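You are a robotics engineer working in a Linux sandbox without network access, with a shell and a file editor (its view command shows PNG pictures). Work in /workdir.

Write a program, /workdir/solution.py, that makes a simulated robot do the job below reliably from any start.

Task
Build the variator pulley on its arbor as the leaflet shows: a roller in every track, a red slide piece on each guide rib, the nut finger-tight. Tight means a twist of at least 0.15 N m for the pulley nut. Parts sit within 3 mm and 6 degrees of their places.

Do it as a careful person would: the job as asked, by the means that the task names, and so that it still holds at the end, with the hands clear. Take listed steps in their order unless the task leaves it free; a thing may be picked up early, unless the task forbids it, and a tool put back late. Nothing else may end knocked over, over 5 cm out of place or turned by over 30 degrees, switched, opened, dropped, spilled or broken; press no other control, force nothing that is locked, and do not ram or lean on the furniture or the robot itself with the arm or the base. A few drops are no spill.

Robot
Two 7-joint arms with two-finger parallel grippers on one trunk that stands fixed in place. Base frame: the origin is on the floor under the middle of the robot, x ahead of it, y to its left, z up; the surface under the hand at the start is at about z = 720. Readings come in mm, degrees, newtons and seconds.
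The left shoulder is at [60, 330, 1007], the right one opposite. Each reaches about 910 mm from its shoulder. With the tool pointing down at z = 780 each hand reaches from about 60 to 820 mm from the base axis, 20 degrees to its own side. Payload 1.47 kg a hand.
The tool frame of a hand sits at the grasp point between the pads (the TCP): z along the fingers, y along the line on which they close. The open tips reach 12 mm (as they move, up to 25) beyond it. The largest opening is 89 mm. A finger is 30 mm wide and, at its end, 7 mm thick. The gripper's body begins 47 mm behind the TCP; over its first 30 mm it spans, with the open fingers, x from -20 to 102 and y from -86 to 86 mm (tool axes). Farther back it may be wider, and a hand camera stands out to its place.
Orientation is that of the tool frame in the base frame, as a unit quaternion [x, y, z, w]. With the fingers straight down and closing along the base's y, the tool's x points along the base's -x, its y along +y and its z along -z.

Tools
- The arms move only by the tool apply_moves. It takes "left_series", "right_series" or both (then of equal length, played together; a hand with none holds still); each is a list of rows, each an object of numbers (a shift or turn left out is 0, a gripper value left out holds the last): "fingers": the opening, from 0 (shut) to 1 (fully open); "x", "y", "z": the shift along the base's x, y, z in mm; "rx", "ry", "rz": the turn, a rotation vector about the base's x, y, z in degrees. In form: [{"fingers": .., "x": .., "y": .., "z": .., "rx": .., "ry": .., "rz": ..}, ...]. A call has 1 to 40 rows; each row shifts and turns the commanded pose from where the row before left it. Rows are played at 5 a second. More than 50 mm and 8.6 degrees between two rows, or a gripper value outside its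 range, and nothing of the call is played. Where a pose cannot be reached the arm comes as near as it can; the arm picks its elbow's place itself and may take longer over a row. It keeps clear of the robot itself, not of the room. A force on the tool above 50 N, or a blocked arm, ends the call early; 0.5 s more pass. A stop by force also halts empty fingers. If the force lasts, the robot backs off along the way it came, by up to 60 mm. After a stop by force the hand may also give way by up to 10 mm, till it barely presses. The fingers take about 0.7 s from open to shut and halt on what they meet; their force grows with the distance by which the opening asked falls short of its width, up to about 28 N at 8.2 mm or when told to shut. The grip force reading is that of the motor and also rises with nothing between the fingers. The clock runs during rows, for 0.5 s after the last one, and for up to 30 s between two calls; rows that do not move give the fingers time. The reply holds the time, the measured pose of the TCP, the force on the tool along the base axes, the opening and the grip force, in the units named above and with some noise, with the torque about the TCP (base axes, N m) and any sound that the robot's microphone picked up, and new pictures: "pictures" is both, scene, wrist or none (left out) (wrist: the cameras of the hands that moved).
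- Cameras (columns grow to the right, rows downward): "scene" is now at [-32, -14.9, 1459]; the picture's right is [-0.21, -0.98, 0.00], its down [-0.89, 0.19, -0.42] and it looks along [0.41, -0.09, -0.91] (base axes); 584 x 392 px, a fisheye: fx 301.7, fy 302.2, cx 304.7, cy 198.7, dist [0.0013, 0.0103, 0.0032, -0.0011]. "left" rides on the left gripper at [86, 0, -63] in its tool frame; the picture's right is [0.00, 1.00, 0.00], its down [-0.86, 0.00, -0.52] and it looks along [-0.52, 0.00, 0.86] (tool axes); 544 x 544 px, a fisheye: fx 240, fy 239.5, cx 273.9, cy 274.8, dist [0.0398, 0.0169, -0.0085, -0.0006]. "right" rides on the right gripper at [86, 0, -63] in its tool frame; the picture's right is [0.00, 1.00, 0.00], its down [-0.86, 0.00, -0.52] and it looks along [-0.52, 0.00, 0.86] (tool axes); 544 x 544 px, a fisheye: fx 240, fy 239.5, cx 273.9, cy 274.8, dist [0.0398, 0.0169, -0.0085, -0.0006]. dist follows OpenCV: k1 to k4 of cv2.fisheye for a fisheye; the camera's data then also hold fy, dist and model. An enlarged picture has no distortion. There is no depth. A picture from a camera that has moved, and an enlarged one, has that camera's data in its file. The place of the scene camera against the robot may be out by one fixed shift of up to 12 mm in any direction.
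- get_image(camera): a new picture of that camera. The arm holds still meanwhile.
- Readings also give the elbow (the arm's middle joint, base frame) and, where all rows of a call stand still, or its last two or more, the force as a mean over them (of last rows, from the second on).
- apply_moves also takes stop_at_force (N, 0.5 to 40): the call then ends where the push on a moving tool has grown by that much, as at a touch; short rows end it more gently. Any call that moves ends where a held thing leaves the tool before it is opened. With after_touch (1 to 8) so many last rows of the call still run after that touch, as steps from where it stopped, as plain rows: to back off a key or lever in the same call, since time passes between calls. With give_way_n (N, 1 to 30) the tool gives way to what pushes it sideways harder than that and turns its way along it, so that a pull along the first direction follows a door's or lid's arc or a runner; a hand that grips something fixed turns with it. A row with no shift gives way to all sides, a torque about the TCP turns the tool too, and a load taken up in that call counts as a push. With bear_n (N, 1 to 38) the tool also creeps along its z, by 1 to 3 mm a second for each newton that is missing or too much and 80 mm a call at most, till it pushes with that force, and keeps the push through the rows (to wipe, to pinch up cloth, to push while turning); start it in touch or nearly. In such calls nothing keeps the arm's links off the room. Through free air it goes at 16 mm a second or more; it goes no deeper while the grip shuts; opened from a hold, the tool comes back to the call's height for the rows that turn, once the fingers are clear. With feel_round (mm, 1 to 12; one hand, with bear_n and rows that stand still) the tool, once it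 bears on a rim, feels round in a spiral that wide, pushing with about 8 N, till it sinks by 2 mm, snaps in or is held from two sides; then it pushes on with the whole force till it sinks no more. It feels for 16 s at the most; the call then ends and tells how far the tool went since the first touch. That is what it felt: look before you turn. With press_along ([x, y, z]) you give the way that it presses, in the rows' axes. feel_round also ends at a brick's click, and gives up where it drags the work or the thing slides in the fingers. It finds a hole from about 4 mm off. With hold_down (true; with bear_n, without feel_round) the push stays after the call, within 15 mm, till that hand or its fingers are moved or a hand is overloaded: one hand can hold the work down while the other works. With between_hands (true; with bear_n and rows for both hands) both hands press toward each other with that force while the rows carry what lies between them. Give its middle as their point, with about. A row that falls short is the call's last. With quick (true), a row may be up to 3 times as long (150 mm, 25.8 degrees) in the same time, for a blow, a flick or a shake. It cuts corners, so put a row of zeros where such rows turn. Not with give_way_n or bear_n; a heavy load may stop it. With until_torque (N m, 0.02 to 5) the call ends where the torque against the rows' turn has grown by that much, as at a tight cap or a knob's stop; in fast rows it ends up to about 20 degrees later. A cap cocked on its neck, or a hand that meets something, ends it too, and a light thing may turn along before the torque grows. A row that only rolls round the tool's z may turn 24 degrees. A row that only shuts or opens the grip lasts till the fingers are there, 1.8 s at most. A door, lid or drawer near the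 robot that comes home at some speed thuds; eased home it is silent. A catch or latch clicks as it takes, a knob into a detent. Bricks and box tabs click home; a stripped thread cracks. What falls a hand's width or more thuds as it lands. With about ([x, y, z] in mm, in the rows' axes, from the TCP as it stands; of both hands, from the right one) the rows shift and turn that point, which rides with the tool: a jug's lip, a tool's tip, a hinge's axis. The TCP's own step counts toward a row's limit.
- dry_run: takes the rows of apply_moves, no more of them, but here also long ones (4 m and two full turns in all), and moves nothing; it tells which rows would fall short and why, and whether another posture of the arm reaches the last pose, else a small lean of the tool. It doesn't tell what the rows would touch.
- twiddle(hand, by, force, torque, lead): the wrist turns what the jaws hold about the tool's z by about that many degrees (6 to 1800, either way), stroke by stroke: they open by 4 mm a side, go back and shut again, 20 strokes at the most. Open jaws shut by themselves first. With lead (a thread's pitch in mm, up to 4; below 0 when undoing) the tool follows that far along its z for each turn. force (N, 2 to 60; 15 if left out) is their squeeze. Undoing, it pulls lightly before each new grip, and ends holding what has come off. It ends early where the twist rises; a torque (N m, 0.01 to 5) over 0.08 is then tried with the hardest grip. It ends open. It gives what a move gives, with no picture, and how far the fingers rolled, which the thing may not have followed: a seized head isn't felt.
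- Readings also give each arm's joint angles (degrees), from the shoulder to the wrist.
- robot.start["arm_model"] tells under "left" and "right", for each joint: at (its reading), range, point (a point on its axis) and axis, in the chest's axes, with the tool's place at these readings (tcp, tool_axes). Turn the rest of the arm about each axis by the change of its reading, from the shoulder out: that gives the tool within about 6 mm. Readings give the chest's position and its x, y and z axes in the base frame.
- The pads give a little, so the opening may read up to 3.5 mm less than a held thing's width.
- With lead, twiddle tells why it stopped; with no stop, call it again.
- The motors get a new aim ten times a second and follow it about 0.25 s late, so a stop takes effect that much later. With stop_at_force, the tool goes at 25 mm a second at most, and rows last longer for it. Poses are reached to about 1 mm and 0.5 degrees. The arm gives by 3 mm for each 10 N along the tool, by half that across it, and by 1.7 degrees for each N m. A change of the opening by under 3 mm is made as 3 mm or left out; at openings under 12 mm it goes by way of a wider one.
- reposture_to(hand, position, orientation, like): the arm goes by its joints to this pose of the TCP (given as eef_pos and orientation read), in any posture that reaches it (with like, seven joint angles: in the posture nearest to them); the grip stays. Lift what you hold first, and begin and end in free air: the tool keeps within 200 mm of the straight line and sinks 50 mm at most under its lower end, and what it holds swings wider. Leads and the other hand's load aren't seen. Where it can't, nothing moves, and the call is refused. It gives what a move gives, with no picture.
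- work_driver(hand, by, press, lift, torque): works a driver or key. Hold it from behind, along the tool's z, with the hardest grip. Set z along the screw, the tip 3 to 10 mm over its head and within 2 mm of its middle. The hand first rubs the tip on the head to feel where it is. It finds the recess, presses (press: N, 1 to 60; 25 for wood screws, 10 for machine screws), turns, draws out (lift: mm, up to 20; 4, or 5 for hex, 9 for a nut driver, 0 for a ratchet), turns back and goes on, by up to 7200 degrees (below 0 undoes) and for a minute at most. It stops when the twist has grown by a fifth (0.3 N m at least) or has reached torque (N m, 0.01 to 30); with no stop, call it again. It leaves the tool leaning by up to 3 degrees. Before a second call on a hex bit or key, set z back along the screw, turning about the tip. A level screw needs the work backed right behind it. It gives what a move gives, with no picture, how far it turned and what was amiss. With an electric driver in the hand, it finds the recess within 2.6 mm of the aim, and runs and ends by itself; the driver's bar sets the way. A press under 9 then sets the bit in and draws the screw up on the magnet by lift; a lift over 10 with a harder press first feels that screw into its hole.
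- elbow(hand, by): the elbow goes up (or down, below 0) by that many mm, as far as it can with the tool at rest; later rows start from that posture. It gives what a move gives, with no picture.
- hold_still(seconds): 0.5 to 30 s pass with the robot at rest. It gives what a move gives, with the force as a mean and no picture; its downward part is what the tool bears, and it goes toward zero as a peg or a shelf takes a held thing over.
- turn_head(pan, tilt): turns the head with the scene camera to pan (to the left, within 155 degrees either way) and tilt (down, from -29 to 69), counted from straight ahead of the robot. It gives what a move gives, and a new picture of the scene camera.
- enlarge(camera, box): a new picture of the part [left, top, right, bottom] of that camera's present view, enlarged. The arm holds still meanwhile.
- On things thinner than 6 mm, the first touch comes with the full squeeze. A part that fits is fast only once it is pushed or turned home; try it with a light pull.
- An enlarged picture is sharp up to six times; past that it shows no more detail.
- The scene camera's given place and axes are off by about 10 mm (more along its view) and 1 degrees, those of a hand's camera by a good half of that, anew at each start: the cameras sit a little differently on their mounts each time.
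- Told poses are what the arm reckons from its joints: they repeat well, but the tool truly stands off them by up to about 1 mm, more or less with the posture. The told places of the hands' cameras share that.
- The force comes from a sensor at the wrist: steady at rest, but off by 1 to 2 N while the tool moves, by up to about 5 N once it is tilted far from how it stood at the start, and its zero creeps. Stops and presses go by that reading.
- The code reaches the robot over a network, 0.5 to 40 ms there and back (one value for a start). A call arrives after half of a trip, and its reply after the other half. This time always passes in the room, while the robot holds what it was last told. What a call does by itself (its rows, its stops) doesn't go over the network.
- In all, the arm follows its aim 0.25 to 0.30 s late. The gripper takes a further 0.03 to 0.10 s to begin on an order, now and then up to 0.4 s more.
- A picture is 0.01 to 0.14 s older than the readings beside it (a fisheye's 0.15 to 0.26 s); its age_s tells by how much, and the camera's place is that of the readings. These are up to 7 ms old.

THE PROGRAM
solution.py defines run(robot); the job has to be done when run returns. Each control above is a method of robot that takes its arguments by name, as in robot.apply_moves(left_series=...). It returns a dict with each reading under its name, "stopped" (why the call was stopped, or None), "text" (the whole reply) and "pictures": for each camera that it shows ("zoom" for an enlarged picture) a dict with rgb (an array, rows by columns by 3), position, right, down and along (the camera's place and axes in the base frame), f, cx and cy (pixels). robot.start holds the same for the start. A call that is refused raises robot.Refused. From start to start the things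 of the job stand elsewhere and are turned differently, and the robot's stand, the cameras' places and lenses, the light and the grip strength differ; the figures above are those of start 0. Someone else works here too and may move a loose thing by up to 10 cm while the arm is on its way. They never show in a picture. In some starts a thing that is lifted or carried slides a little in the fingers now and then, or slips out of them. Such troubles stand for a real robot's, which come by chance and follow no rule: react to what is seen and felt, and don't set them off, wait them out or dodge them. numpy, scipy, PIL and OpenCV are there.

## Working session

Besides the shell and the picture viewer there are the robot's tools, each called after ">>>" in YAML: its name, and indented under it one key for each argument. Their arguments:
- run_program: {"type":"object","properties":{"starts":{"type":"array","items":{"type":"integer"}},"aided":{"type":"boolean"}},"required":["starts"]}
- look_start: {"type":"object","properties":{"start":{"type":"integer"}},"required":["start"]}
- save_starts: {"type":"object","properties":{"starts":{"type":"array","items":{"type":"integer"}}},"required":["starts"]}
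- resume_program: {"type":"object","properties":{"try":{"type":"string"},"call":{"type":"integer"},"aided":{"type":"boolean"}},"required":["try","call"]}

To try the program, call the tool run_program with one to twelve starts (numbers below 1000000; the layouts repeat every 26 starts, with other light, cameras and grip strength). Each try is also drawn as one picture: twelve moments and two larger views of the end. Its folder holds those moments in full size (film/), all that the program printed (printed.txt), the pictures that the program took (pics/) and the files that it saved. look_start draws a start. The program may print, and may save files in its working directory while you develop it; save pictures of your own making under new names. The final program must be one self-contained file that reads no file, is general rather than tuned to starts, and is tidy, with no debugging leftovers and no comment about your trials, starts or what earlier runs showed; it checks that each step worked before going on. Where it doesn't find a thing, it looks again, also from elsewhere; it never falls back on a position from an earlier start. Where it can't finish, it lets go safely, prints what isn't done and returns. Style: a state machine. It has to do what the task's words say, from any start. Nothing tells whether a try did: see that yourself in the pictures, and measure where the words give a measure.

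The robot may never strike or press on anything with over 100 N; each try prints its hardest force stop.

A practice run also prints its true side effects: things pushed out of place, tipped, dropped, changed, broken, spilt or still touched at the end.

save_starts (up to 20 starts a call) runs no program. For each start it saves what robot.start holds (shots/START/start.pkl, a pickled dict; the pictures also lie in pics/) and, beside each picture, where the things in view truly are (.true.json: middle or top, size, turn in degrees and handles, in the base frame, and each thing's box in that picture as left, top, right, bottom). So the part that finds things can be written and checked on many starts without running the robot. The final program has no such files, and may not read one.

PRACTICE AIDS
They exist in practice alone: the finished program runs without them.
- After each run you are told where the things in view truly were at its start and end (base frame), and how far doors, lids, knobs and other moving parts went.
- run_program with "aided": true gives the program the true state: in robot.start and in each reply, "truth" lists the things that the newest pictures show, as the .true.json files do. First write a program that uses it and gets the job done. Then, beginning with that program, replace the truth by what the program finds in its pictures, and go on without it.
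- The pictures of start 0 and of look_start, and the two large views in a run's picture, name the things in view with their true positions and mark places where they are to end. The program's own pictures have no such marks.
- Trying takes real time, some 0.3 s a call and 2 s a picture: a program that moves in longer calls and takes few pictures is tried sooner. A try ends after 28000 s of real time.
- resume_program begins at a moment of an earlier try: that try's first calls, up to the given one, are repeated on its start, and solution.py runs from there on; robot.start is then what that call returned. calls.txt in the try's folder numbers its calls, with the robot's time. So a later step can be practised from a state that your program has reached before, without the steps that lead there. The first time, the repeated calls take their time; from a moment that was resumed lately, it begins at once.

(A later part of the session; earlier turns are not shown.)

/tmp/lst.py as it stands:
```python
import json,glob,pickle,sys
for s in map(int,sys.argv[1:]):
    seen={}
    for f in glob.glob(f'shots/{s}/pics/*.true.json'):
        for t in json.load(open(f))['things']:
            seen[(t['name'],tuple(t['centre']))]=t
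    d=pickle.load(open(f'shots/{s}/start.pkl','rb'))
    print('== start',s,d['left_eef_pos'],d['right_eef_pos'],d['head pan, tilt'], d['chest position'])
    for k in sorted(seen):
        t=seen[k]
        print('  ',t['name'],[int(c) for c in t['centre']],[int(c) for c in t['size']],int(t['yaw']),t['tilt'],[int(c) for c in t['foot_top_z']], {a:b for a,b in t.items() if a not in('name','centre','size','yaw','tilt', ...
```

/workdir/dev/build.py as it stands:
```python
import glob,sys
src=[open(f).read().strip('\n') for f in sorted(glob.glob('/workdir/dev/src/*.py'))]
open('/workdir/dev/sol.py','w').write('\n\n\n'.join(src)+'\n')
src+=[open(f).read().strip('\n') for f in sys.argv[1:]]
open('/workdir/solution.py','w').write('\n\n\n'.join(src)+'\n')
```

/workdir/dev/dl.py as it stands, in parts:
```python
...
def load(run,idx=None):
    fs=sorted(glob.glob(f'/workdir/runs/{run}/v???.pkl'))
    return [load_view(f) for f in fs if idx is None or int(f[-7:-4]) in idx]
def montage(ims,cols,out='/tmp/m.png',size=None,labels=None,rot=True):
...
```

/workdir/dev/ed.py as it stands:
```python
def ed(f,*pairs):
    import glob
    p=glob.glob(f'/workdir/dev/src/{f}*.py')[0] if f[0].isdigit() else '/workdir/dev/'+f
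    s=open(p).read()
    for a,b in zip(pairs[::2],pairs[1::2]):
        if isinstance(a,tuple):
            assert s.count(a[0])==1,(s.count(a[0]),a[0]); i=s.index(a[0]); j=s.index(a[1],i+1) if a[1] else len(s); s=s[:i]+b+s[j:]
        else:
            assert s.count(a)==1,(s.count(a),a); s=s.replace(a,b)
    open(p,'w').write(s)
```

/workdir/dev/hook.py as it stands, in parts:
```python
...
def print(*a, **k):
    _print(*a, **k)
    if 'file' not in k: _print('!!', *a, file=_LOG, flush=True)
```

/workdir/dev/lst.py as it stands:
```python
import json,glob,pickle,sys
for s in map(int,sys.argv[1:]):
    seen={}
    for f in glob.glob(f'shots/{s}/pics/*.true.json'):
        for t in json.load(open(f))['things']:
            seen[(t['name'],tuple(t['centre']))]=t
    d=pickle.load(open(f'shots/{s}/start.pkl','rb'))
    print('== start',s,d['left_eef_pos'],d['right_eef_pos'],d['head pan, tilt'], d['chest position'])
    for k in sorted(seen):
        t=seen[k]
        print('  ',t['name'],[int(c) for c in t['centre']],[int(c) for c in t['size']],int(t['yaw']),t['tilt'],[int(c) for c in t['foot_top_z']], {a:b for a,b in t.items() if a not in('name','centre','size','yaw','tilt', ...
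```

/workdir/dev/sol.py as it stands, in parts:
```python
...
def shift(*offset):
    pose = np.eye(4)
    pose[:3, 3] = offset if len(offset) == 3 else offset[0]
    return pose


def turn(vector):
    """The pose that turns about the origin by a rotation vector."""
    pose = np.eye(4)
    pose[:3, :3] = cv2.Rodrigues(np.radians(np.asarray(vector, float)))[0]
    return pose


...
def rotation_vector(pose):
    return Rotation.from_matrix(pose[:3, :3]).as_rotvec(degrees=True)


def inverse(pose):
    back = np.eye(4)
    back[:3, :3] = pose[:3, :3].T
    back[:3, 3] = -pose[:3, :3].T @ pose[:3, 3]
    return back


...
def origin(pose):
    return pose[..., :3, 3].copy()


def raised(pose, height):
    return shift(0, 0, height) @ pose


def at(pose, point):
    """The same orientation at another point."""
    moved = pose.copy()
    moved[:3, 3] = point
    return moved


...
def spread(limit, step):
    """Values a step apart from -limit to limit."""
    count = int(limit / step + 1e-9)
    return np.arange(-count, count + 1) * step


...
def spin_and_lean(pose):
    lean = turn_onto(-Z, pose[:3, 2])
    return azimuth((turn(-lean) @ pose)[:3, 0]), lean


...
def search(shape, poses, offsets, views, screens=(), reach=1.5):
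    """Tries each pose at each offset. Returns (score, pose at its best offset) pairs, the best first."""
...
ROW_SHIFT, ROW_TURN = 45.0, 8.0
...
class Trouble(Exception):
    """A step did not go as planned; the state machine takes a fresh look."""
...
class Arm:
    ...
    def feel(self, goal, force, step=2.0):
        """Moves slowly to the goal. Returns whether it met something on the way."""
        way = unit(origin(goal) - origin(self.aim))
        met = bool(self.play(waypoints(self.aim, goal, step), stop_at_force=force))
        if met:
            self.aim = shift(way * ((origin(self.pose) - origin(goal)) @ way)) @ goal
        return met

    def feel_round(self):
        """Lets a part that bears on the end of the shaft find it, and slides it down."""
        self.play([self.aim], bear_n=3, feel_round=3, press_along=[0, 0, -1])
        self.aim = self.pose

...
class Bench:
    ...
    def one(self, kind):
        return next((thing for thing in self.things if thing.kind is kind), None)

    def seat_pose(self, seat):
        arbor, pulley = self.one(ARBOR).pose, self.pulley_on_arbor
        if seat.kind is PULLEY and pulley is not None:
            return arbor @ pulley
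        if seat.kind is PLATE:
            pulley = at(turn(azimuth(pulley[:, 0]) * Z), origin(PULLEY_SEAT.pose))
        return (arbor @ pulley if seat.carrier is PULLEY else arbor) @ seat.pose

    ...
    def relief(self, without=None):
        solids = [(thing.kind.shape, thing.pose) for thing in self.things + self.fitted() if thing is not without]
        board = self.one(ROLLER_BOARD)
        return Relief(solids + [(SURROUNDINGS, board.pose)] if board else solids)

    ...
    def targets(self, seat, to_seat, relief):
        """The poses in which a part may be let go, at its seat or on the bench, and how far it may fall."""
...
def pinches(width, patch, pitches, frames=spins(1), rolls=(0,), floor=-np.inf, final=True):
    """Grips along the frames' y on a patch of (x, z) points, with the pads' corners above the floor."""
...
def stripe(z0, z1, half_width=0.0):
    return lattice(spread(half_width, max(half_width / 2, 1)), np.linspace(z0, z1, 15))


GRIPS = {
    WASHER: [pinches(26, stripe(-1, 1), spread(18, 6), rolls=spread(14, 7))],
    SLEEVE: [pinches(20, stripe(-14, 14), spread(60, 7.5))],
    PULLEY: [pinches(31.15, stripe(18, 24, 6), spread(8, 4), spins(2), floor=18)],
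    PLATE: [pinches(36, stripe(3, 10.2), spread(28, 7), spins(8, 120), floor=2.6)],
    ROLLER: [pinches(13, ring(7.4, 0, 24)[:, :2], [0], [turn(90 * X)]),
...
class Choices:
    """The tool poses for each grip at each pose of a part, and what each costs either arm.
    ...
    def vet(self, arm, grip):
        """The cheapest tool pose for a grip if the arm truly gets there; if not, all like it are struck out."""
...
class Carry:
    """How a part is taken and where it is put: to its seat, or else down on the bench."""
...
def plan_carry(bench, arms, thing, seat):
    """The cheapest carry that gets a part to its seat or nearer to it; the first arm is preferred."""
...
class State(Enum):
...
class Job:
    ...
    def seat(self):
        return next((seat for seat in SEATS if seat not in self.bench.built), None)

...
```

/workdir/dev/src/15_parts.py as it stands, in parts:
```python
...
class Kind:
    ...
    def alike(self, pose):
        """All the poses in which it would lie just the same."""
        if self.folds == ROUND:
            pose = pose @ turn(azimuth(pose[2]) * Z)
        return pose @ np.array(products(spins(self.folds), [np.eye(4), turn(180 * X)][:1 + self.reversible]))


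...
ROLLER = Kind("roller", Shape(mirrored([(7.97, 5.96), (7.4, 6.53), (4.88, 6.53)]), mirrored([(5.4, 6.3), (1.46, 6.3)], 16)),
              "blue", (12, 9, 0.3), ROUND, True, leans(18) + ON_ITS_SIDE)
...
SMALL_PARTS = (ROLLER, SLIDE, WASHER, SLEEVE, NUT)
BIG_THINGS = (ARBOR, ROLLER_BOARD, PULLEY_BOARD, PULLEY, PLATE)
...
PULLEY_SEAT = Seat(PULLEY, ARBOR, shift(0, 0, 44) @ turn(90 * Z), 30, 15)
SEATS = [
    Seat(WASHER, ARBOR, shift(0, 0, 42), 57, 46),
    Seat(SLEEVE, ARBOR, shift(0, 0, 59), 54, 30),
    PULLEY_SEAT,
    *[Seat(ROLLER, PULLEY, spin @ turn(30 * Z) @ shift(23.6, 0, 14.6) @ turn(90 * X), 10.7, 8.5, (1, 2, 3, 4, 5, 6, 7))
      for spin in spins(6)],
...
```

View /workdir/start0/pics/000_scene.png

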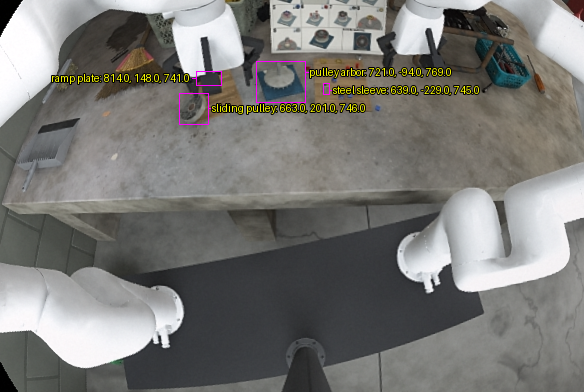

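```bash
cd /workdir; cat >> dev/dl.py <<'E'
import io,zlib
_KINDS = {k.name: k for k in (*SMALL_PARTS, *BIG_THINGS)}
class _U(pickle.Unpickler):
    def persistent_load(s, p):
        return {'k': lambda: _KINDS[p[1]], 's': lambda: SEATS[p[1]], 'r': lambda: None, 'e': lambda: State[p[1]], 'c': lambda: getattr(sol,p[1]), 'i': lambda: np.zeros(p[1], np.uint8)}[p[0]]()
def snap(run,call):
    return _U(io.BytesIO(zlib.decompress(pickle.load(open(glob.glob(f'/workdir/runs/{run}')[0]+'/snaps.pkl','rb'))[call]))).load()
E
python3 dev/build.py; dev/py <<'E'
j=snap('020_start22',176); b=j.bench; seat=j.seat; thing=b.one(ROLLER)
rel=b.relief(without=thing); g=GRIPS[ROLLER][0]
print(len(g.poses)); 
T,fall=b.targets(seat,True,rel); print(len(T))
c=Choices(j.arms,rel,g,T,fall)
P=b.seat_pose(PULLEY_SEAT)
for i in range(len(g.poses)):
    a=j.arms[0]; k=c.costs[a][i].argmin()
    print(origin(inverse(g.poses[i])), '%.1f'%g.costs[i], '%.1f'%c.costs[a][i].min(), 'lift %.1f'%c.lifts[i,k], k//72, spin_and_lean(c.poses[i,k])[1].round())
import re
# offsets measured-aim
for run in ('020_start22','020_start11'):
  aim={};out=[]
  for l in open(f'/workdir/runs/{run}/moves.txt'):
    w=l.split()
    if len(w)<4 or '->' not in l or w[2] not in('apply_moves','reposture_to'): continue
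    h=w[3]; a=eval(l[l.index('{'):l.index('} ->')+1]); m=np.array(eval(re.search(r'-> (\[.*?\])',l)[1]))
    if w[2]=='reposture_to': aim[h]=np.array(a['position']); tag='R'
    elif h in aim: aim[h]=aim[h]+a['sum'][:3]; tag=''
    if 'stopped' in l: aim[h][2]=m[2]; tag='S'
    if h in aim and 137<int(w[0])<200: out.append('%s%s%s(%.1f %.1f %.1f)'%(w[0],h[0],tag,*(m-aim[h])))
  print(*out); break
E
```

```text
42
504
[10.5   0.   29.45] 6.1 3.5 lift 3.1 0 [ 13. -15.   0.]
[10.5   0.   28.15] 4.5 3.9 lift 4.4 0 [ 13. -15.   0.]
[10.5   0.   26.95] 3.8 4.3 lift 5.7 0 [ 13. -15.   0.]
[10.5   0.   24.95] 3.2 4.9 lift 7.6 0 [ 13. -15.   0.]
[10.5   0.   22.45] 2.7 inf lift 8.5 0 [-59.  68.   0.]
[10.5   0.   17.45] 2.2 inf lift 8.5 0 [-59.  68.   0.]
[ 7.    0.   29.45] 5.8 3.5 lift 6.3 6 [ 0.  0. -0.]
[ 7.    0.   28.15] 4.2 3.9 lift 7.6 6 [ 0.  0. -0.]
[ 7.    0.   26.95] 3.4 4.6 lift 6.7 3 [ 13. -15.   0.]
[ 7.    0.   24.95] 2.6 5.4 lift 8.5 2 [ 13. -15.   0.]
[ 7.    0.   22.45] 2.1 inf lift 8.5 0 [-59.  68.   0.]
[ 7.    0.   17.45] 1.7 inf lift 8.5 0 [-59.  68.   0.]
[ 3.5   0.   29.45] 5.6 3.5 lift 6.3 5 [ 0.  0. -0.]
[ 3.5   0.   28.15] 4.0 3.9 lift 7.6 5 [ 0.  0. -0.]
[ 3.5   0.   26.95] 3.2 5.0 lift 7.9 6 [ 13. -15.   0.]
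[ 3.5   0.   24.95] 2.4 inf lift 8.5 0 [-59.  68.   0.]
[ 3.5   0.   22.45] 1.9 inf lift 8.5 0 [-59.  68.   0.]
[ 3.5   0.   17.45] 1.4 inf lift 8.5 0 [-59.  68.   0.]
[-0.    0.   29.45] 5.3 3.5 lift 6.3 2 [ 0.  0. -0.]
[-0.    0.   28.15] 3.7 3.9 lift 7.6 2 [ 0.  0. -0.]
[-0.    0.   26.95] 2.9 5.0 lift 8.5 2 [ 0.  0. -0.]
[-0.    0.   24.95] 2.1 inf lift 8.5 0 [-59.  68.   0.]
[-0.    0.   22.45] 1.6 inf lift 8.5 0 [-59.  68.   0.]
[ 0.    0.   17.45] 1.1 inf lift 8.5 0 [-59.  68.   0.]
[-3.5   0.   29.45] 5.6 3.5 lift 6.3 5 [ 0.  0. -0.]
[-3.5   0.   28.15] 4.0 3.9 lift 7.6 5 [ 0.  0. -0.]
[-3.5   0.   26.95] 3.2 5.0 lift 7.9 6 [ 13. -15.   0.]
[-3.5   0.   24.95] 2.4 inf lift 8.5 0 [-59.  68.   0.]
[-3.5   0.   22.45] 1.9 inf lift 8.5 0 [-59.  68.   0.]
[-3.5   0.   17.45] 1.4 inf lift 8.5 0 [-59.  68.   0.]
[-7.    0.   29.45] 5.8 3.5 lift 6.3 6 [ 0.  0. -0.]
[-7.    0.   28.15] 4.2 3.9 lift 7.6 6 [ 0.  0. -0.]
[-7.    0.   26.95] 3.4 4.6 lift 6.7 3 [ 13. -15.   0.]
[-7.    0.   24.95] 2.6 5.4 lift 8.5 2 [ 13. -15.   0.]
[-7.    0.   22.45] 2.1 inf lift 8.5 0 [-59.  68.   0.]
[-7.    0.   17.45] 1.7 inf lift 8.5 0 [-59.  68.   0.]
[-10.5    0.    29.45] 6.1 3.5 lift 3.1 0 [ 13. -15.   0.]
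[-10.5    0.    28.15] 4.5 3.9 lift 4.4 0 [ 13. -15.   0.]
[-10.5    0.    26.95] 3.8 4.3 lift 5.7 0 [ 13. -15.   0.]
[-10.5    0.    24.95] 3.2 4.9 lift 7.6 0 [ 13. -15.   0.]
[-10.5    0.    22.45] 2.7 inf lift 8.5 0 [-59.  68.   0.]
[-10.5    0.    17.45] 2.2 inf lift 8.5 0 [-59.  68.   0.]
138rR(-0.4 -0.1 0.1) 139l(0.8 0.9 -0.6) 142l(1.0 1.2 -0.4) 145l(0.6 1.5 -0.5) 146l(0.7 1.8 -0.5) 147l(1.3 1.5 -0.7) 148l(0.3 1.3 -0.6) 149l(0.9 1.0 -0.5) 150l(0.2 1.4 -0.3) 151l(-0.0 1.3 -0.1) 154l(0.3 1.0 0.8) 157l(0.9 1.7 0.6) 158l(-0.0 1.3 -1.1) 159lS(0.2 1.6 0.0) 160lS(-1.8 0.6 0.0) 161l(-1.8 0.5 0.1) 162l(-2.4 0.6 -0.2) 163l(-2.5 0.3 -0.4) 164l(-2.0 0.1 0.1) 165l(-2.2 0.3 -0.3) 168l(-1.6 0.6 0.6) 171l(-2.0 0.3 0.1) 174l(-2.1 0.8 1.3) 177l(-1.7 0.7 0.3) 178l(-1.7 1.5 0.1) 179l(-1.7 0.7 0.5) 180l(-1.8 0.7 0.2) 181l(-2.1 1.2 1.0) 182l(-2.2 1.5 -0.7) 183lR(0.3 0.1 0.6) 186l(1.0 -0.4 0.4) 187lS(0.6 -0.1 0.0) 188l(0.6 -0.2 0.0) 189l(0.6 0.2 -0.1) 190l(-0.2 0.5 -0.1) 191l(0.3 0.3 0.4) 192l(-0.2 0.6 0.1) 195l(0.4 -0.2 -0.5) 198lR(0.1 0.4 0.6) 199l(-0.3 -0.8 0.4)
```

```bash
cd /workdir/dev; python3 - <<'E'
from ed import ed
ed('40',('def plan_carry',None),'''def plan_carry(bench, arms, thing, seat, whim):
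    """The cheapest carry that gets a part to its seat or nearer to it; the first arm is preferred.

    whim adds chance to the costs, so that what has failed is not tried in just the same way again.
    """
    relief, options = bench.relief(without=thing), []
    for grips in GRIPS[thing.kind]:
        picks = Choices(arms, relief, grips, thing.kind.alike(thing.pose))
        for to_seat in (True, False)[not grips.final:]:
            puts = Choices(arms, relief, grips, *bench.targets(seat, to_seat, relief))
            if to_seat:
                detour = 4 + min(12, *[(grips.costs + 1.5 * costs.min(1)).min() for costs in puts.costs.values()])
            options += [(arm, picks, puts, to_seat, rank + detour * (not to_seat) + whim * CHANCE.random(len(grips.costs)))
                        for rank, arm in enumerate(arms)]
    for _ in range(150):
        totals = [picks.grips.costs + picks.costs[arm].min(1) + puts.costs[arm].min(1) * (1 + to_seat / 2) + extra
                  for arm, picks, puts, to_seat, extra in options]
        best = np.argmin([total.min() for total in totals])
        if np.isinf(totals[best].min()):
            break
        (arm, picks, puts, to_seat, _), grip = options[best], totals[best].argmin()
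        pick, put = picks.vet(arm, grip), puts.vet(arm, grip)
        if pick is not None and put is not None:
            return Carry(arm, thing, picks.grips, pick, put, to_seat)
    return None
''','SHAFT_GRIPS = pinches(11.8, stripe(55, 79), spread(40, 10))\n','SHAFT_GRIPS = pinches(11.8, stripe(55, 79), spread(40, 10))\nCHANCE = np.random.default_rng(0)\n')
ed('30','''            raise Trouble(f"the {self.name} arm stopped: {stop or 'it fell short'}")
''','''            raise Trouble(f"the {self.name} arm stopped: {stop or 'it fell short'}")
        self.aim = at(turn(TRUST * rotation_vector(self.pose @ inverse(self.aim))) @ self.aim,
                      (1 - TRUST) * origin(self.aim) + TRUST * origin(self.pose))
''','"""Moves through free air."""','"""Moves through free air. Where the tool comes to rest corrects the reckoning of its aim a little."""',
'ROW_SHIFT, ROW_TURN = 45.0, 8.0','ROW_SHIFT, ROW_TURN, TRUST = 45.0, 8.0, 0.3','if score < 0.35:','if score < 0.25:')
ed('15','shift(0, 0, 44) @ turn(90 * Z), 30, 15','shift(0, 0, 43) @ turn(90 * Z), 30, 15','shift(0, 0, 59), 54, 30','shift(0, 0, 58), 55, 30',
'shift(0, 0, 30), 24, 1','shift(0, 0, 30), 25, 1','shift(0, 0, 86), 13, 8','shift(0, 0, 85), 14, 8')
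ed('50','thing, self.seat)\n        if self.carry and','thing, self.seat, self.troubles)\n        if self.carry and',
'[self.arm], thing, self.seat)','[self.arm], thing, self.seat, self.troubles)',
('            arm.feel(raised(put, -2 * (seat.fall < 3)), 3)','            if arm.pose[2, 3] - put[2, 3] < 2:'),
'''            goal = raised(put, -2 * (seat.fall < 3))
            if arm.feel(goal, 3) and seat.on_shaft and arm.pose[2, 3] - put[2, 3] > 2:
                if arm.pose[2, 3] - put[2, 3] < way - 6:
                    arm.feel(goal, 10)
                elif arm.pose[2, 3] - put[2, 3] < way + 2:
                    arm.feel_round()
''')
E
cd ..; dev/mk 020_start22 170 -e 'STOP=lambda j: j.troubles>1'
```

```text
(no output)
```

>>> resume_program:
  try: "020_start22"
  call: 170

```text
start 22: the program ran to its end; ended at 438 s after 126 calls; force stops 0; side effects: va roller1 is still touched; picture: runs/021_start22/film.png
truly, at the start (base frame, mm): pulley arbor middle [660.0, 133.0, 769.0], turned -79.0 degrees; pulley washer middle [749.0, -7.0, 737.0], turned -82.0 degrees; pulley washer middle [757.0, -62.0, 737.0], turned -82.0 degrees; steel sleeve middle [703.0, -55.0, 743.0], turned 49.0 degrees; sliding pulley middle [503.0, 301.0, 751.0], turned -29.0 degrees; roller weight middle [623.0, 5.0, 736.0], turned 97.0 degrees; roller weight middle [635.0, -107.0, 736.0], turned -72.0 degrees; roller weight middle [665.0, -95.0, 736.0], turned -149.0 degrees; roller weight middle [667.0, -19.0, 736.0], turned -140.0 degrees; roller weight middle [523.0, -114.0, 726.0], turned 32.0 degrees; roller weight middle [533.0, -58.0, 736.0], turned -173.0 degrees; slide piece middle [581.0, -188.0, 728.0], turned 3.0 degrees; slide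 piece middle [802.0, -153.0, 728.0], turned -18.0 degrees; slide piece middle [752.0, -120.0, 736.0], turned -148.0 degrees; ramp plate middle [645.0, 352.0, 741.0], turned -87.0 degrees; pulley nut middle [662.0, -179.0, 726.0], turned 151.0 degrees
truly, at the end (base frame, mm): pulley arbor middle [659.0, 135.0, 769.0], turned -79.0 degrees; pulley washer middle [749.0, -7.0, 737.0], turned -82.0 degrees; pulley washer middle [659.0, 134.0, 762.0], turned -130.0 degrees; steel sleeve middle [659.0, 134.0, 778.0], turned 39.0 degrees; sliding pulley middle [659.0, 134.0, 778.0], turned -81.0 degrees; roller weight middle [623.0, 5.0, 736.0], turned 97.0 degrees; roller weight middle [653.0, 160.0, 794.0], turned 10.0 degrees; roller weight middle [656.0, 157.0, 779.0], turned 10.0 degrees; roller weight middle [678.0, 148.0, 779.0], turned 129.0 degrees; roller weight middle [523.0, -114.0, 726.0], turned 32.0 degrees; roller weight middle [533.0, -58.0, 736.0], turned -173.0 degrees; slide piece middle [581.0, -188.0, 728.0], turned 3.0 degrees; slide piece middle [802.0, -153.0, 728.0], turned -18.0 degrees; slide piece middle [752.0, -120.0, 736.0], turned -148.0 degrees; ramp plate middle [645.0, 352.0, 741.0], turned -87.0 degrees; pulley nut middle [662.0, -179.0, 726.0], turned 151.0 degrees
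check: the roller is not to be seen in its place
insert: the roller does not go in
built 4
```

```bash
cd /workdir; dev/lg 021_start22 0 90 -a | cut -c1-200; dev/mv 021_start22 18 26
```

```text
== PLAN roller 3 call 0 clock 0 real 0 v1 v2
locate roller [665. -20. 734.] [667.2 -18.9 736.4] tilt 90.5 yaw 140.3 score 0.73 t 0.7
plan left roller w 13 seat pick [664.2 -15.0 764.1] spin -50 lean 10@-53 put [677.7 151.7 813.3] spin -139 lean 0@131 part in tool [ 0. 0. 28.15] t 0.9
== PICK roller 3 call 6 clock 271.9 real 9
== AIM roller 3 call 12 clock 283.9 real 20 v3
track arbor [658.9 135.0 720.6] tilt 0.0 yaw -78.9 d[-0.10 0.38 0.39] r[-0.0 -0.0 0.0] score 0.60
track sliding pulley [658.0 134.5 762.9] tilt 0.1 yaw 10.8 d[0.09 -0.12 -0.41] r[0.1 -0.2 -0.0] score 0.62
track sliding pulley [658.0 134.5 762.9] tilt 0.1 yaw 10.8 d[0.09 -0.12 -0.41] r[0.1 -0.2 -0.0] score 0.62 v4
in hand roller d [ 1.19 0.08 -0.49] r [-0.34 20.75 0.48] score 0.54
track arbor [658.9 135.0 720.6] tilt 0.0 yaw -78.9 d[0.00 0.01 0.01] r[0.0 0.0 -0.0] score 0.60
track sliding pulley [658.0 134.6 763.0] tilt 0.2 yaw 10.8 d[0.06 0.05 0.11] r[0.0 -0.1 -0.0] score 0.62
track sliding pulley [658.0 134.6 763.0] tilt 0.2 yaw 10.8 d[0.06 0.05 0.11] r[0.0 -0.1 -0.0] score 0.62
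put True [678.5 152.2 813.1] spin -139 lean 2@-133
== INSERT roller 3 call 18 clock 290.3 real 30
== CHECK roller 3 call 24 clock 297.0 real 39 v5 v6
track arbor [659.1 135.1 720.0] tilt 0.1 yaw -78.9 d[-0.05 0.25 -0.60] r[0.1 0.1 0.0] score 0.49
track sliding pulley [658.2 134.6 762.6] tilt 0.1 yaw 10.8 d[-0.08 -0.05 0.19] r[-0.0 0.1 0.0] score 0.60
track sliding pulley [658.2 134.6 762.6] tilt 0.1 yaw 10.8 d[-0.08 -0.05 0.19] r[-0.0 0.1 0.0] score 0.60
sight roller [676.3 149.9 777.8] tilt 90.7 yaw 43.5 d[0.21 0.46 0.23] r[0.7 2.7 -2.4] score 0.47
misfit 0.6 2.8
== CHOOSE roller 4 call 31 clock 303.5 real 47
== PLAN roller 4 call 31 clock 303.5 real 47 v7 v8
locate roller [ 634. -107. 738.] [634.5 -106.8 736.1] tilt 89.4 yaw 25.5 score 0.59 t 0.8
locate roller [666. -95. 738.] [664.7 -94.4 736.2] tilt 90.2 yaw -61.8 score 0.60 t 0.7
plan left roller w 13 seat pick [660.5 -87.2 763.3] spin -60 lean 10@-61 put [653.0 161.1 813.0] spin 101 lean 0@11 part in tool [ 3.5 0. 28.15] t 0.9 v9 v10
locate roller [ 637. -111. 734.] [634.9 -107.0 735.7] tilt 90.1 yaw -158.7 score 0.75 t 0.8
locate roller [665. -93. 738.] [664.9 -94.5 735.9] tilt 90.1 yaw -61.6 score 0.67 t 0.6
plan left roller w 13 seat pick [660.7 -87.3 763.0] spin -59 lean 10@-60 put [653.0 161.1 813.0] spin 101 lean 0@11 part in tool [ 3.5 -0. 28.15] t 0.8
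== PICK roller 4 call 45 clock 331.8 real 79
== AIM roller 4 call 51 clock 346.2 real 95 v11
track arbor [658.9 134.3 720.0] tilt 0.2 yaw -79.1 d[0.72 -0.33 -0.07] r[0.0 -0.2 -0.3] score 0.55
track sliding pulley [657.9 134.2 762.8] tilt 0.1 yaw 10.8 d[-0.03 0.26 0.21] r[0.2 0.0 0.2] score 0.67
track sliding pulley [657.9 134.2 762.8] tilt 0.1 yaw 10.8 d[-0.03 0.26 0.21] r[0.2 0.0 0.2] score 0.67 v12
in hand roller d [-0.17 -0.01 -0.46] r [ 0.45 -1.31 0.32] score 0.45
track arbor [658.9 134.3 719.9] tilt 0.2 yaw -79.1 d[0.00 -0.04 -0.09] r[-0.0 -0.2 -0.0] score 0.52
track sliding pulley [657.9 134.2 762.8] tilt 0.1 yaw 10.8 d[0.03 -0.04 0.08] r[-0.1 -0.0 0.0] score 0.64
track sliding pulley [657.9 134.2 762.8] tilt 0.1 yaw 10.8 d[0.03 -0.04 0.08] r[-0.1 -0.0 0.0] score 0.64
put True [652.9 159.6 812.9] spin 101 lean 1@-54
== INSERT roller 4 call 57 clock 354.2 real 108
== CHECK roller 4 call 63 clock 361.9 real 118 v13 v14
track arbor [658.8 134.1 720.2] tilt 0.5 yaw -79.0 d[0.19 -0.10 0.31] r[0.1 -0.5 0.2] score 0.52
track sliding pulley [657.6 134.4 763.1] tilt 0.1 yaw 10.8 d[-0.10 0.20 0.02] r[0.4 0.2 -0.1] score 0.68
track sliding pulley [657.6 134.4 763.1] tilt 0.1 yaw 10.8 d[-0.10 0.20 0.02] r[0.4 0.2 -0.1] score 0.68
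locate roller [654. 157. 777.] [653.0 157.0 778.9] tilt 87.3 yaw -33.6 score 0.30 t 0.7
!! check: the roller is not to be seen in its place
== RECOVER roller 4 call 70 clock 368.4 real 127
== CHOOSE roller 4 call 71 clock 370.7 real 129
== PLAN roller 4 call 71 clock 370.7 real 129 v15 v16
locate roller [656. 158. 778.] [649.6 163.8 787.7] tilt 66.6 yaw 7.4 score 0.15 t 0.7 v17 v18
locate roller [ 635. -105. 734.] [634.6 -106.1 735.8] tilt 89.5 yaw -165.9 score 0.53 t 0.8
plan left roller w 13 seat pick [626.7 -109.0 762.9] spin -162 lean 10@21 put [652.8 160.0 813.4] spin -79 lean 0@-169 part in tool [-3.5 0. 28.15] t 0.9
== PICK roller 4 call 83 clock 389.5 real 152
== AIM roller 4 call 89 clock 402.2 real 165
19 292.0 left {rows=2,sum=[0.8,0.5,-52.6,-1.4,1.3,0.3],f=[]} -> [678.9,152.5,826.8] [-0.8,0.1,-0.1] [-0.02,-0.11,0.02] 12.9 27.9
20 292.7 left {rows=1,sum=[-0.1,-0.1,-7.8,-0.0,0.1,0.0],f=[]} -> [678.6,152.3,818.7] [-0.4,-0.3,-0.5] [0.05,-0.06,0.03] 12.9 28.1
21 294.1 left {saf=3,rows=4,sum=[-0.0,-0.0,-6.1,-0.1,0.0,0.1],f=[]} -> [678.4,152.3,813.0] [-0.5,-0.2,-0.7] [0.02,-0.07,0.02] 12.9 27.6
22 295.0 left {rows=1,sum=[0.0,0.0,0.0,0.0,0.0,0.0],f=[18.0]} -> [678.4,152.3,812.9] [-0.6,-0.2,-0.7] [0.02,-0.08,0.02] 18.2 0.0
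23 296.1 left {rows=3,sum=[-0.1,0.1,25.0,0.0,0.0,0.0],f=[]} -> [678.3,152.6,838.4] [-0.6,-0.1,-0.3] [0.01,-0.09,0.02] 18.2 0.0
24 297.0 left {rows=1,sum=[0.1,-0.2,41.8,-0.1,0.0,0.1],f=[]} -> [678.3,151.5,880.3] [-0.1,-0.1,0.0] [0.02,-0.03,0.02] 18.2 0.1
25 298.4 left {rows=1,sum=[0.0,0.0,0.0,0.0,0.0,0.0],f=[88.8]} -> [678.0,151.8,879.9] [-0.5,-0.2,0.2] [0.02,-0.07,0.02] 88.8 0.0
26 299.4 left {rows=2,sum=[16.9,-51.2,44.1,-1.7,-10.8,0.0],f=[]} -> [695.1,100.9,924.2] [0.0,-0.4,-0.3] [0.06,-0.01,0.03] 88.8 0.0
```

```bash
cd /workdir; dev/py <<'E'
V=load('021_start22',[4,5,6,12,13,14]); montage([v.rgb for v in V],3,size=440,labels=[v.n for v in V]); print(V[0].rgb.shape)
E
```

```text
(544, 544, 3)
```

View /tmp/m.png

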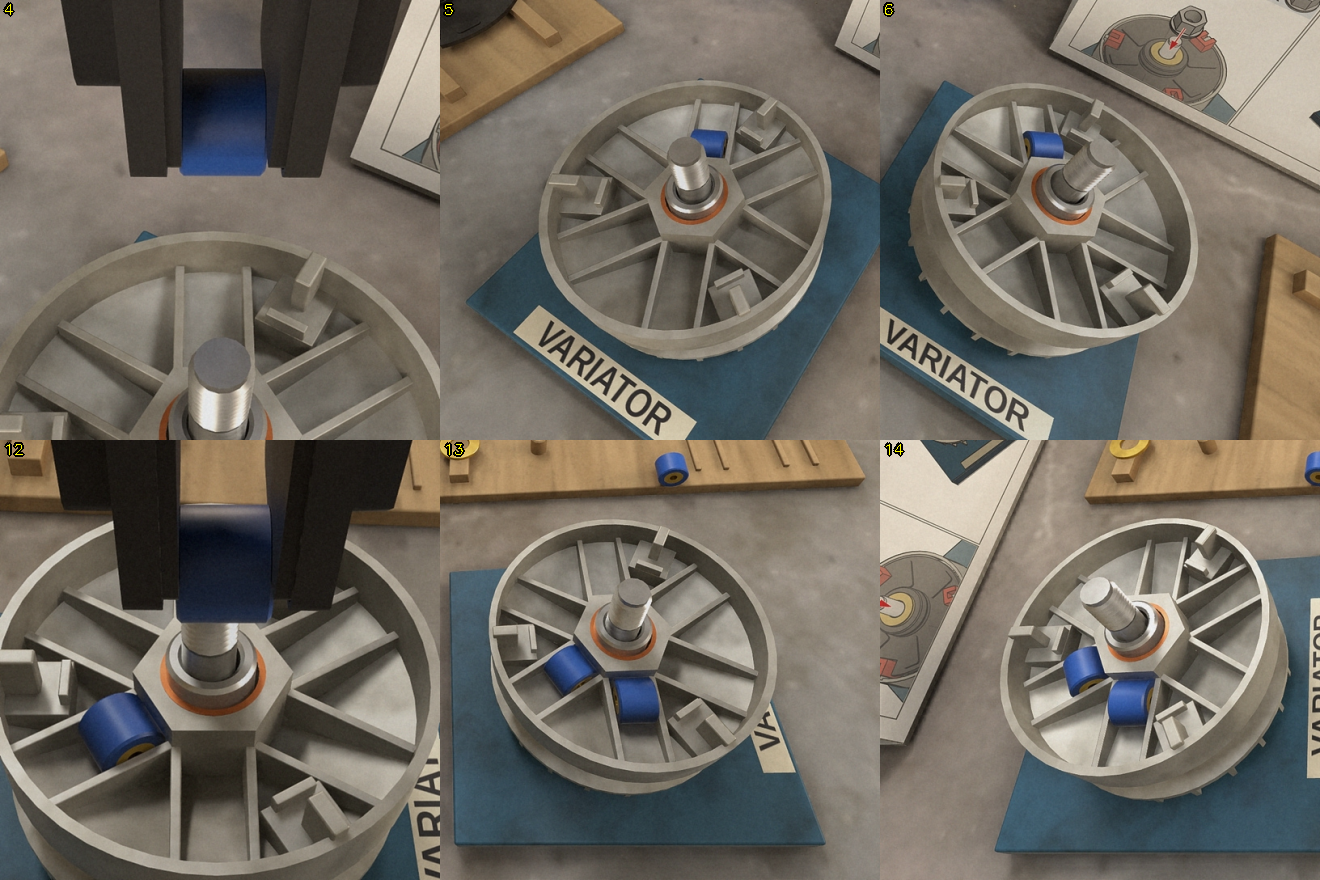

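```bash
cd /workdir; dev/lg 020_start24 0 75 -a | cut -c1-330 | head -50; python3 dev/lst.py 24 2>/dev/null | grep -i -E "washer|sleeve|nut"
```

```text
== PREPARE washer 0 call 0 clock 0 real 0 v1 v2
mount d[-4.23 2.06 2.80] r[-0.0 -0.2 0.3] 0.50 v3 v4
mount d[1.38 0.71 -14.26] r[0.3 -0.5 0.7] 0.49
== SURVEY washer 0 call 10 clock 15.1 real 22
leads teal(609,196)2.0 wood(671,-16)1.9 wood(528,367)1.3 v6 v7
locate roller board [662. -4. 728.] [665.3 -4.9 721.4] tilt 0.1 yaw 9.5 score 0.42 t 0.5
locate pulley board [662. -4. 728.] [666.9 -12.7 716.9] tilt 0.2 yaw 9.8 score 0.23 t 0.4
leads teal(609,196)2.0 wood(528,367)1.3 v8 v9
locate roller board [575. 397. 728.] [547.0 407.2 718.2] tilt 0.1 yaw 16.3 score 0.18 t 0.4
locate pulley board [575. 397. 728.] [549.6 397.0 718.2] tilt 0.3 yaw 16.2 score 0.37 t 0.3
leads teal(609,196)2.0 orange(482,430)2.6 black(609,415)1.4 v10 v11
locate arbor [609. 211. 731.] [615.3 210.3 717.9] tilt 0.2 yaw 115.5 score 0.48 t 0.4 v12
leads orange(482,430)2.6 black(609,415)1.4 blue(666,-4)2.4 blue(716,85)2.4 red(706,16)2.8 brass(761,16)1.8 brass(753,70)1.4 steel(617,107)2.1 steel(635,87)1.3 v13
leads orange(482,430)2.6 black(609,415)1.4 blue(666,-4)2.4 blue(716,85)2.4 red(706,16)2.8 brass(761,16)1.8 brass(753,70)1.4 steel(617,107)2.1 steel(635,87)1.3 blue(552,-6)2.3 red(514,70)2.5 red(585,-68)1.6 steel(609,81)1.5 steel(530,66)1.2 v14
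leads orange(482,430)2.6 black(609,415)1.4 blue(666,-4)2.4 blue(716,85)2.4 red(706,16)2.8 brass(761,16)1.8 brass(753,70)1.4 steel(617,107)2.1 steel(635,87)1.3 blue(552,-6)2.3 red(514,70)2.5 red(585,-68)1.6 steel(609,81)1.5 steel(530,66)1.2 blue(682,- v15
leads orange(482,430)2.6 black(609,415)1.4 blue(666,-4)2.4 blue(716,85)2.4 red(706,16)2.8 brass(761,16)1.8 brass(753,70)1.4 steel(617,107)2.1 steel(635,87)1.3 blue(552,-6)2.3 red(514,70)2.5 red(585,-68)1.6 steel(609,81)1.5 steel(530,66)1.2 blue(682,-
== CHOOSE washer 0 call 45 clock 59.3 real 84
== PLAN washer 0 call 45 clock 59.3 real 84 v16 v17
locate washer [765. 9. 734.] [764.2 9.7 734.2] tilt 2.2 yaw 2.3 score 0.55 t 0.3
locate steel sleeve [767. -0. 752.] [770.9 -1.4 746.2] tilt 24.8 yaw 5.3 score 0.10 t 1.6
locate nut [767. -0. 752.] [774.0 -8.4 761.2] tilt 33.8 yaw 15.5 score 0.12 t 2.8 v18 v19
locate roller [714. 84. 738.] [714.6 82.7 734.1] tilt 91.1 yaw 130.4 score 0.51 t 0.8
locate washer [755. 64. 734.] [755.2 65.1 734.5] tilt 3.5 yaw -1.0 score 0.58 t 0.2 v20
leads orange(482,430)2.6 black(609,415)1.4 blue(666,-4)2.4 red(706,16)2.8 steel(617,107)2.1 steel(635,87)1.3 blue(552,-6)2.3 red(514,70)2.5 red(585,-68)1.6 steel(609,81)1.5 steel(530,66)1.2 blue(682,-85)2.4 blue(475,-78)2.3 steel(684,-33)2.6 steel(67 v21
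leads orange(482,430)2.6 black(609,415)1.4 blue(666,-4)2.4 red(706,16)2.8 steel(617,107)2.1 steel(635,87)1.3 blue(552,-6)2.3 red(514,70)2.5 red(585,-68)1.6 steel(609,81)1.5 steel(530,66)1.2 blue(682,-85)2.4 blue(475,-78)2.3 steel(684,-33)2.6 steel(67 v22 v23
locate washer [765. 10. 734.] [763.8 10.1 734.8] tilt 2.7 yaw 1.8 score 0.55 t 0.3
locate washer [766. 52. 732.] [760.7 47.9 738.2] tilt 29.7 yaw -10.6 score 0.07 t 0.2
locate steel sleeve [766. -2. 752.] [775.3 -1.6 743.4] tilt 21.5 yaw 5.4 score 0.13 t 1.7
locate nut [766. -2. 752.] [771.6 -9.3 763.0] tilt 32.4 yaw -0.5 score 0.12 t 2.9 v24
   pulley nut [679, -41, 734] [25, 25, 13] 120 0 [728, 741] 
   pulley washer [755, 66, 737] [26, 26, 2] -81 0 [736, 738] 
   steel sleeve [621, 95, 730] [20, 20, 30] -168 90 [718, 741] 
```

```bash
cd /workdir; for s in 24 11 0; do echo S$s; grep -E "mount" runs/020_start$s/log.txt; dev/mv 020_start$s 1 10 | grep hold | cut -c1-140; grep -E "locate|track" runs/020_start$s/log.txt | awk '{for(i=1;i<=NF;i++) if($i=="score" && $(i+1)>0.4) print}' | sed -E 's/\[[^]]*\] (\[)/\1/; s/ t [0-9.]+//; s/ d\[.*\] score/ score/' | awk '{k=$2 $3 int(substr($(NF-8),2)/8)} !(k in s){s[k];print}' | head -9; done; grep -E "^(!!|==)" runs/020_start24/log.txt | grep -v CHOOSE | cut -c1-150 | tail -32
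```

```text
S24
   mount d[-4.23 2.06 2.80] r[-0.0 -0.2 0.3] 0.50
   mount d[1.38 0.71 -14.26] r[0.3 -0.5 0.7] 0.49
3 7.4 hold_still left {seconds=0.5} -> [400.1,429.5,999.6] [0.0,0.0,0.0] [0.0,0.01,0.0] 88.9 0.0
8 15.1 hold_still right {seconds=0.5} -> [399.5,-430.1,1000.3] [0.5,0.4,0.5] [-0.09,0.08,0.0] 88.9 0.1
   locate roller board [665.3 -4.9 721.4] tilt 0.1 yaw 9.5 score 0.42
   locate arbor [615.3 210.3 717.9] tilt 0.2 yaw 115.5 score 0.48
   locate washer [764.2 9.7 734.2] tilt 2.2 yaw 2.3 score 0.55
   locate roller [714.6 82.7 734.1] tilt 91.1 yaw 130.4 score 0.51
   locate washer [755.2 65.1 734.5] tilt 3.5 yaw -1.0 score 0.58
   locate washer [763.8 10.1 734.8] tilt 2.7 yaw 1.8 score 0.55
   locate roller [714.8 82.1 734.1] tilt 90.8 yaw -87.6 score 0.51
   locate washer [755.3 64.9 734.6] tilt 4.4 yaw -1.0 score 0.58
   locate washer [755.0 65.1 735.2] tilt 3.5 yaw -1.7 score 0.57
S11
   mount d[-2.09 4.68 -5.66] r[0.5 -0.1 -0.3] 0.43
   mount d[-1.02 1.15 -7.47] r[-0.1 0.2 -0.2] 0.42
3 7.4 hold_still right {seconds=0.5} -> [399.8,-430.3,1000.4] [0.0,-0.1,-0.3] [0.03,0.0,-0.01] 88.8 0.0
8 15.1 hold_still left {seconds=0.5} -> [399.4,430.3,1000.4] [0.1,-0.1,0.0] [0.02,0.01,0.0] 88.8 0.0
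   locate roller board [599.1 -39.6 719.1] tilt 0.2 yaw -1.3 score 0.42
S0
   mount d[-3.95 0.71 -8.03] r[-0.1 -0.3 -0.7] 0.49
   mount d[3.71 -0.71 5.73] r[0.5 0.3 0.3] 0.40
3 7.5 hold_still right {seconds=0.5} -> [399.5,-429.5,1000.2] [-0.1,0.3,0.3] [-0.03,-0.01,-0.01] 88.8 0.0
8 15.1 hold_still left {seconds=0.5} -> [399.6,430.2,999.7] [0.5,0.0,-0.1] [0.0,0.07,0.0] 88.8 0.1
   locate roller board [675.5 -294.5 720.2] tilt 0.1 yaw -11.7 score 0.47
== PREPARE washer 0 call 0 clock 0 real 0
== SURVEY washer 0 call 10 clock 15.1 real 22
== PLAN washer 0 call 45 clock 59.3 real 84
!! plan: no washer is to be found
== RECOVER washer 0 call 218 clock 322.3 real 412
== PLAN washer 0 call 219 clock 323.3 real 413
!! plan: no washer is to be found
== RECOVER washer 0 call 368 clock 575.6 real 675
== PLAN washer 0 call 369 clock 576.6 real 675
== PICK washer 0 call 448 clock 704.9 real 812
== AIM washer 0 call 454 clock 715.5 real 822
== INSERT washer 0 call 460 clock 725.0 real 841
== CHECK washer 0 call 467 clock 743.4 real 875
== PLAN steel sleeve 1 call 474 clock 752.4 real 884
== PICK steel sleeve 1 call 580 clock 1023.9 real 1258
!! pick: a finger met something on the way down
== RECOVER steel sleeve 1 call 583 clock 1045.8 real 1277
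== PLAN steel sleeve 1 call 586 clock 1049.1 real 1282
== PICK steel sleeve 1 call 600 clock 1081.5 real 1337
== AIM steel sleeve 1 call 606 clock 1107.5 real 1359
!! aim: the right arm could not change its posture: it found no way there; nothing moved
== RECOVER steel sleeve 1 call 610 clock 1114.3 real 1371
!! recover: there is no way to put the steel sleeve down
== RECOVER steel sleeve 1 call 610 clock 1114.3 real 1371
!! built 1
```

```bash
cd /workdir; dev/lg 020_start24 440 474 | cut -c1-150; dev/mv 020_start24 460 465 | cut -c1-200; dev/lg 020_start24 574 612 | cut -c1-200; dev/mv 020_start24 581 584 | cut -c1-200; python3 - <<'E'
import pickle
for s in (22,24,11,0):
    d=pickle.load(open(f'/workdir/shots/{s}/start.pkl','rb')); print(s,d['chest position'],d['chest axes'],{k:v for k,v in d['pictures']['right'].items() if k in('f','fy','cx','cy','dist')})
E
```

```text
 v135
locate washer [765. 10. 734.] [763.8 10.8 735.2] tilt 1.4 yaw -5.7 score 0.46 v136 v137
locate roller [713. 84. 734.] [714.5 83.8 734.2] tilt 93.8 yaw 140.3 score 0.56
locate washer [756. 67. 738.] [755.3 65.9 736.0] tilt 2.6 yaw -14.9 score 0.46
plan left washer w 26 seat pick [756.1 63.8 759.9] spin -63 lean 21@-62 put [613.7 207.1 789.4] spin -116 lean 18@-116 part in tool [-10.5 0. 21.6]
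== PICK washer 0 call 448 clock 704.9
== AIM washer 0 call 454 clock 715.5 v138
track arbor [615.6 210.7 718.3] tilt 0.5 yaw 115.3 d[0.25 -0.53 0.40] r[-0.4 -0.3 -0.2] score 0.75 v139
in hand washer d [-0.11 -0.05 1.04] r [-0.48 -2.81 -0.2 ] score 0.75
track arbor [615.5 210.7 718.0] tilt 0.5 yaw 115.3 d[-0.00 0.11 -0.32] r[-0.2 -0.4 -0.0] score 0.63
put True [614.3 207.9 789.9] spin -114 lean 20@-113
== INSERT washer 0 call 460 clock 725.0
== CHECK washer 0 call 467 clock 743.4 v140 v141
track arbor [615.5 210.6 718.6] tilt 0.4 yaw 115.3 d[-0.09 0.06 0.59] r[-0.3 -0.3 -0.0] score 0.63
sight washer [615.2 210.9 760.9] tilt 0.6 yaw 112.0 d[0.62 -0.12 0.31] r[0.5 0.9 -3.2] score 0.70
misfit 0.7 1.0
== PLAN steel sleeve 1 call 474 clock 752.4
461 726.1 left {rows=1,sum=[0.6,0.8,-26.0,-2.5,0.8,2.6],f=[]} -> [614.0,207.8,853.4] [-0.3,0.6,0.1] [-0.09,-0.03,0.03] 25.9 27.9
462 726.9 left {rows=1,sum=[0.0,0.0,-8.0,0.0,0.0,0.0],f=[]} -> [614.2,207.9,845.7] [0.1,0.6,0.1] [-0.07,0.02,0.01] 25.9 28.0
463 728.4 left {saf=3,rows=29,sum=[0.0,0.0,-56.1,0.0,0.0,0.0],f=[]} -> [613.7,207.6,841.2] [-0.2,0.4,0.1] [-0.05,0.0,0.01] 25.5 28.1 stopped in row 5 (left hand)=the force on the tool changed by as mu
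464 740.1 left {bear_n=3,feel_round=3,press_along=[0,0,-1],rows=1,sum=[0.0,0.0,0.0,0.0,0.0,0.0],f=[]} -> [613.4,207.3,788.1] [-0.1,0.6,1.5] [-0.08,-0.01,0.04] 25.5 27.9 the left tool went since the fi
465 741.2 left {rows=1,sum=[0.0,0.0,0.0,0.0,0.0,0.0],f=[31.0]} -> [613.3,207.3,787.9] [-0.1,0.6,0.3] [-0.09,0.0,0.04] 30.8 0.1
 v169
locate steel sleeve [603. 397. 732.] [614.5 409.1 720.0] tilt 89.7 yaw -66.5 score 0.29 v170 v171
locate steel sleeve [618. 105. 732.] [620.5 95.6 728.1] tilt 89.8 yaw -178.3 score 0.30
locate steel sleeve [610. 82. 732.] [620.5 95.6 728.2] tilt 89.7 yaw 168.7 score 0.29
locate steel sleeve [637. 87. 732.] [621.8 94.4 725.9] tilt 90.1 yaw -7.6 score 0.32
plan left steel sleeve w 20 seat pick [618.9 108.6 751.2] spin -78 lean 30@-78 put [628.0 231.9 798.0] spin 60 lean 60@-120 part in tool [-0.11 -0. 29.09]
== PICK steel sleeve 1 call 580 clock 1023.9
!! pick: a finger met something on the way down
== RECOVER steel sleeve 1 call 583 clock 1045.8
== PLAN steel sleeve 1 call 586 clock 1049.1 v172 v173
locate steel sleeve [620. 110. 734.] [620.7 95.7 728.3] tilt 89.5 yaw 26.5 score 0.46
locate steel sleeve [614. 80. 732.] [620.7 95.7 728.3] tilt 89.5 yaw 14.2 score 0.47
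locate steel sleeve [632. 84. 732.] [620.7 95.7 728.3] tilt 89.5 yaw 26.2 score 0.46
plan right steel sleeve w 20 seat pick [622.8 85.9 750.4] spin 102 lean 38@102 put [593.5 214.0 789.2] spin 170 lean 53@-10 part in tool [-5.74 0. 23.61] v174 v175
locate steel sleeve [618. 86. 732.] [621.0 97.1 730.0] tilt 89.3 yaw 104.0 score 0.54
locate steel sleeve [636. 90. 732.] [621.0 97.1 730.0] tilt 89.3 yaw 111.4 score 0.53
locate steel sleeve [618. 116. 732.] [621.0 97.1 730.0] tilt 89.3 yaw 15.7 score 0.53
plan right steel sleeve w 20 seat pick [623.8 84.9 748.6] spin 103 lean 53@103 put [596.8 213.4 791.0] spin 170 lean 38@-10 part in tool [-7.46 0. 21.2 ]
== PICK steel sleeve 1 call 600 clock 1081.5
== AIM steel sleeve 1 call 606 clock 1107.5 v176
track arbor [615.8 211.6 719.9] tilt 0.2 yaw 115.8 d[0.80 -0.67 1.25] r[-0.1 -0.2 0.6] score 0.51
!! aim: the right arm could not change its posture: it found no way there; nothing moved
== RECOVER steel sleeve 1 call 610 clock 1114.3
!! recover: there is no way to put the steel sleeve down
== RECOVER steel sleeve 1 call 610 clock 1114.3
!! built 1
581 1042.6 reposture_to left  -> [619.2,108.3,879.3] [-0.1,0.7,-0.1] [-0.1,0.0,-0.02] 88.5 0.0
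582 1043.8 left {rows=3,sum=[0.0,-0.0,-104.8,-0.0,0.0,-0.0],f=[25.0]} -> [619.0,108.3,775.1] [-0.1,1.0,-0.1] [-0.14,0.0,-0.02] 25.5 0.0
583 1045.8 left {saf=4,rows=8,sum=[0.0,0.0,-24.0,0.0,0.0,0.0],f=[]} -> [619.2,106.8,761.2] [-0.5,-1.1,0.0] [0.02,-0.03,0.03] 25.5 0.0 stopped in row 7 (left hand)=the force on the tool changed by as m
584 1046.8 left {rows=1,sum=[0.0,0.0,0.0,0.0,0.0,0.0],f=[31.5]} -> [619.2,106.6,761.7] [0.1,-2.0,0.5] [0.09,0.02,-0.02] 31.5 0.1
22 [0.1, -0.1, 1007.1] [[1.0, -0.0004, 0.0], [0.0004, 1.0, 0.0], [0.0, 0.0, 1.0]] {'f': 240.0, 'cx': 273.9, 'cy': 274.8, 'fy': 239.5, 'dist': array([ 0.0398,  0.0169, -0.0085, -0.0006])}
24 [0.1, 0.1, 1007.0] [[1.0, 0.0002, 0.0], [-0.0002, 1.0, 0.0], [0.0, 0.0, 1.0]] {'f': 240.0, 'cx': 273.9, 'cy': 274.8, 'fy': 239.5, 'dist': array([ 0.0398,  0.0169, -0.0085, -0.0006])}
11 [-0.0, -0.1, 1007.0] [[1.0, 0.0001, 0.0], [-0.0001, 1.0, 0.0], [0.0, 0.0, 1.0]] {'f': 240.0, 'cx': 273.9, 'cy': 274.8, 'fy': 239.5, 'dist': array([ 0.0398,  0.0169, -0.0085, -0.0006])}
0 [0.1, 0.2, 1007.0] [[1.0, -0.0001, 0.0], [0.0001, 1.0, 0.0], [0.0, 0.0, 1.0]] {'f': 240.0, 'cx': 273.9, 'cy': 274.8, 'fy': 239.5, 'dist': array([ 0.0398,  0.0169, -0.0085, -0.0006])}
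```

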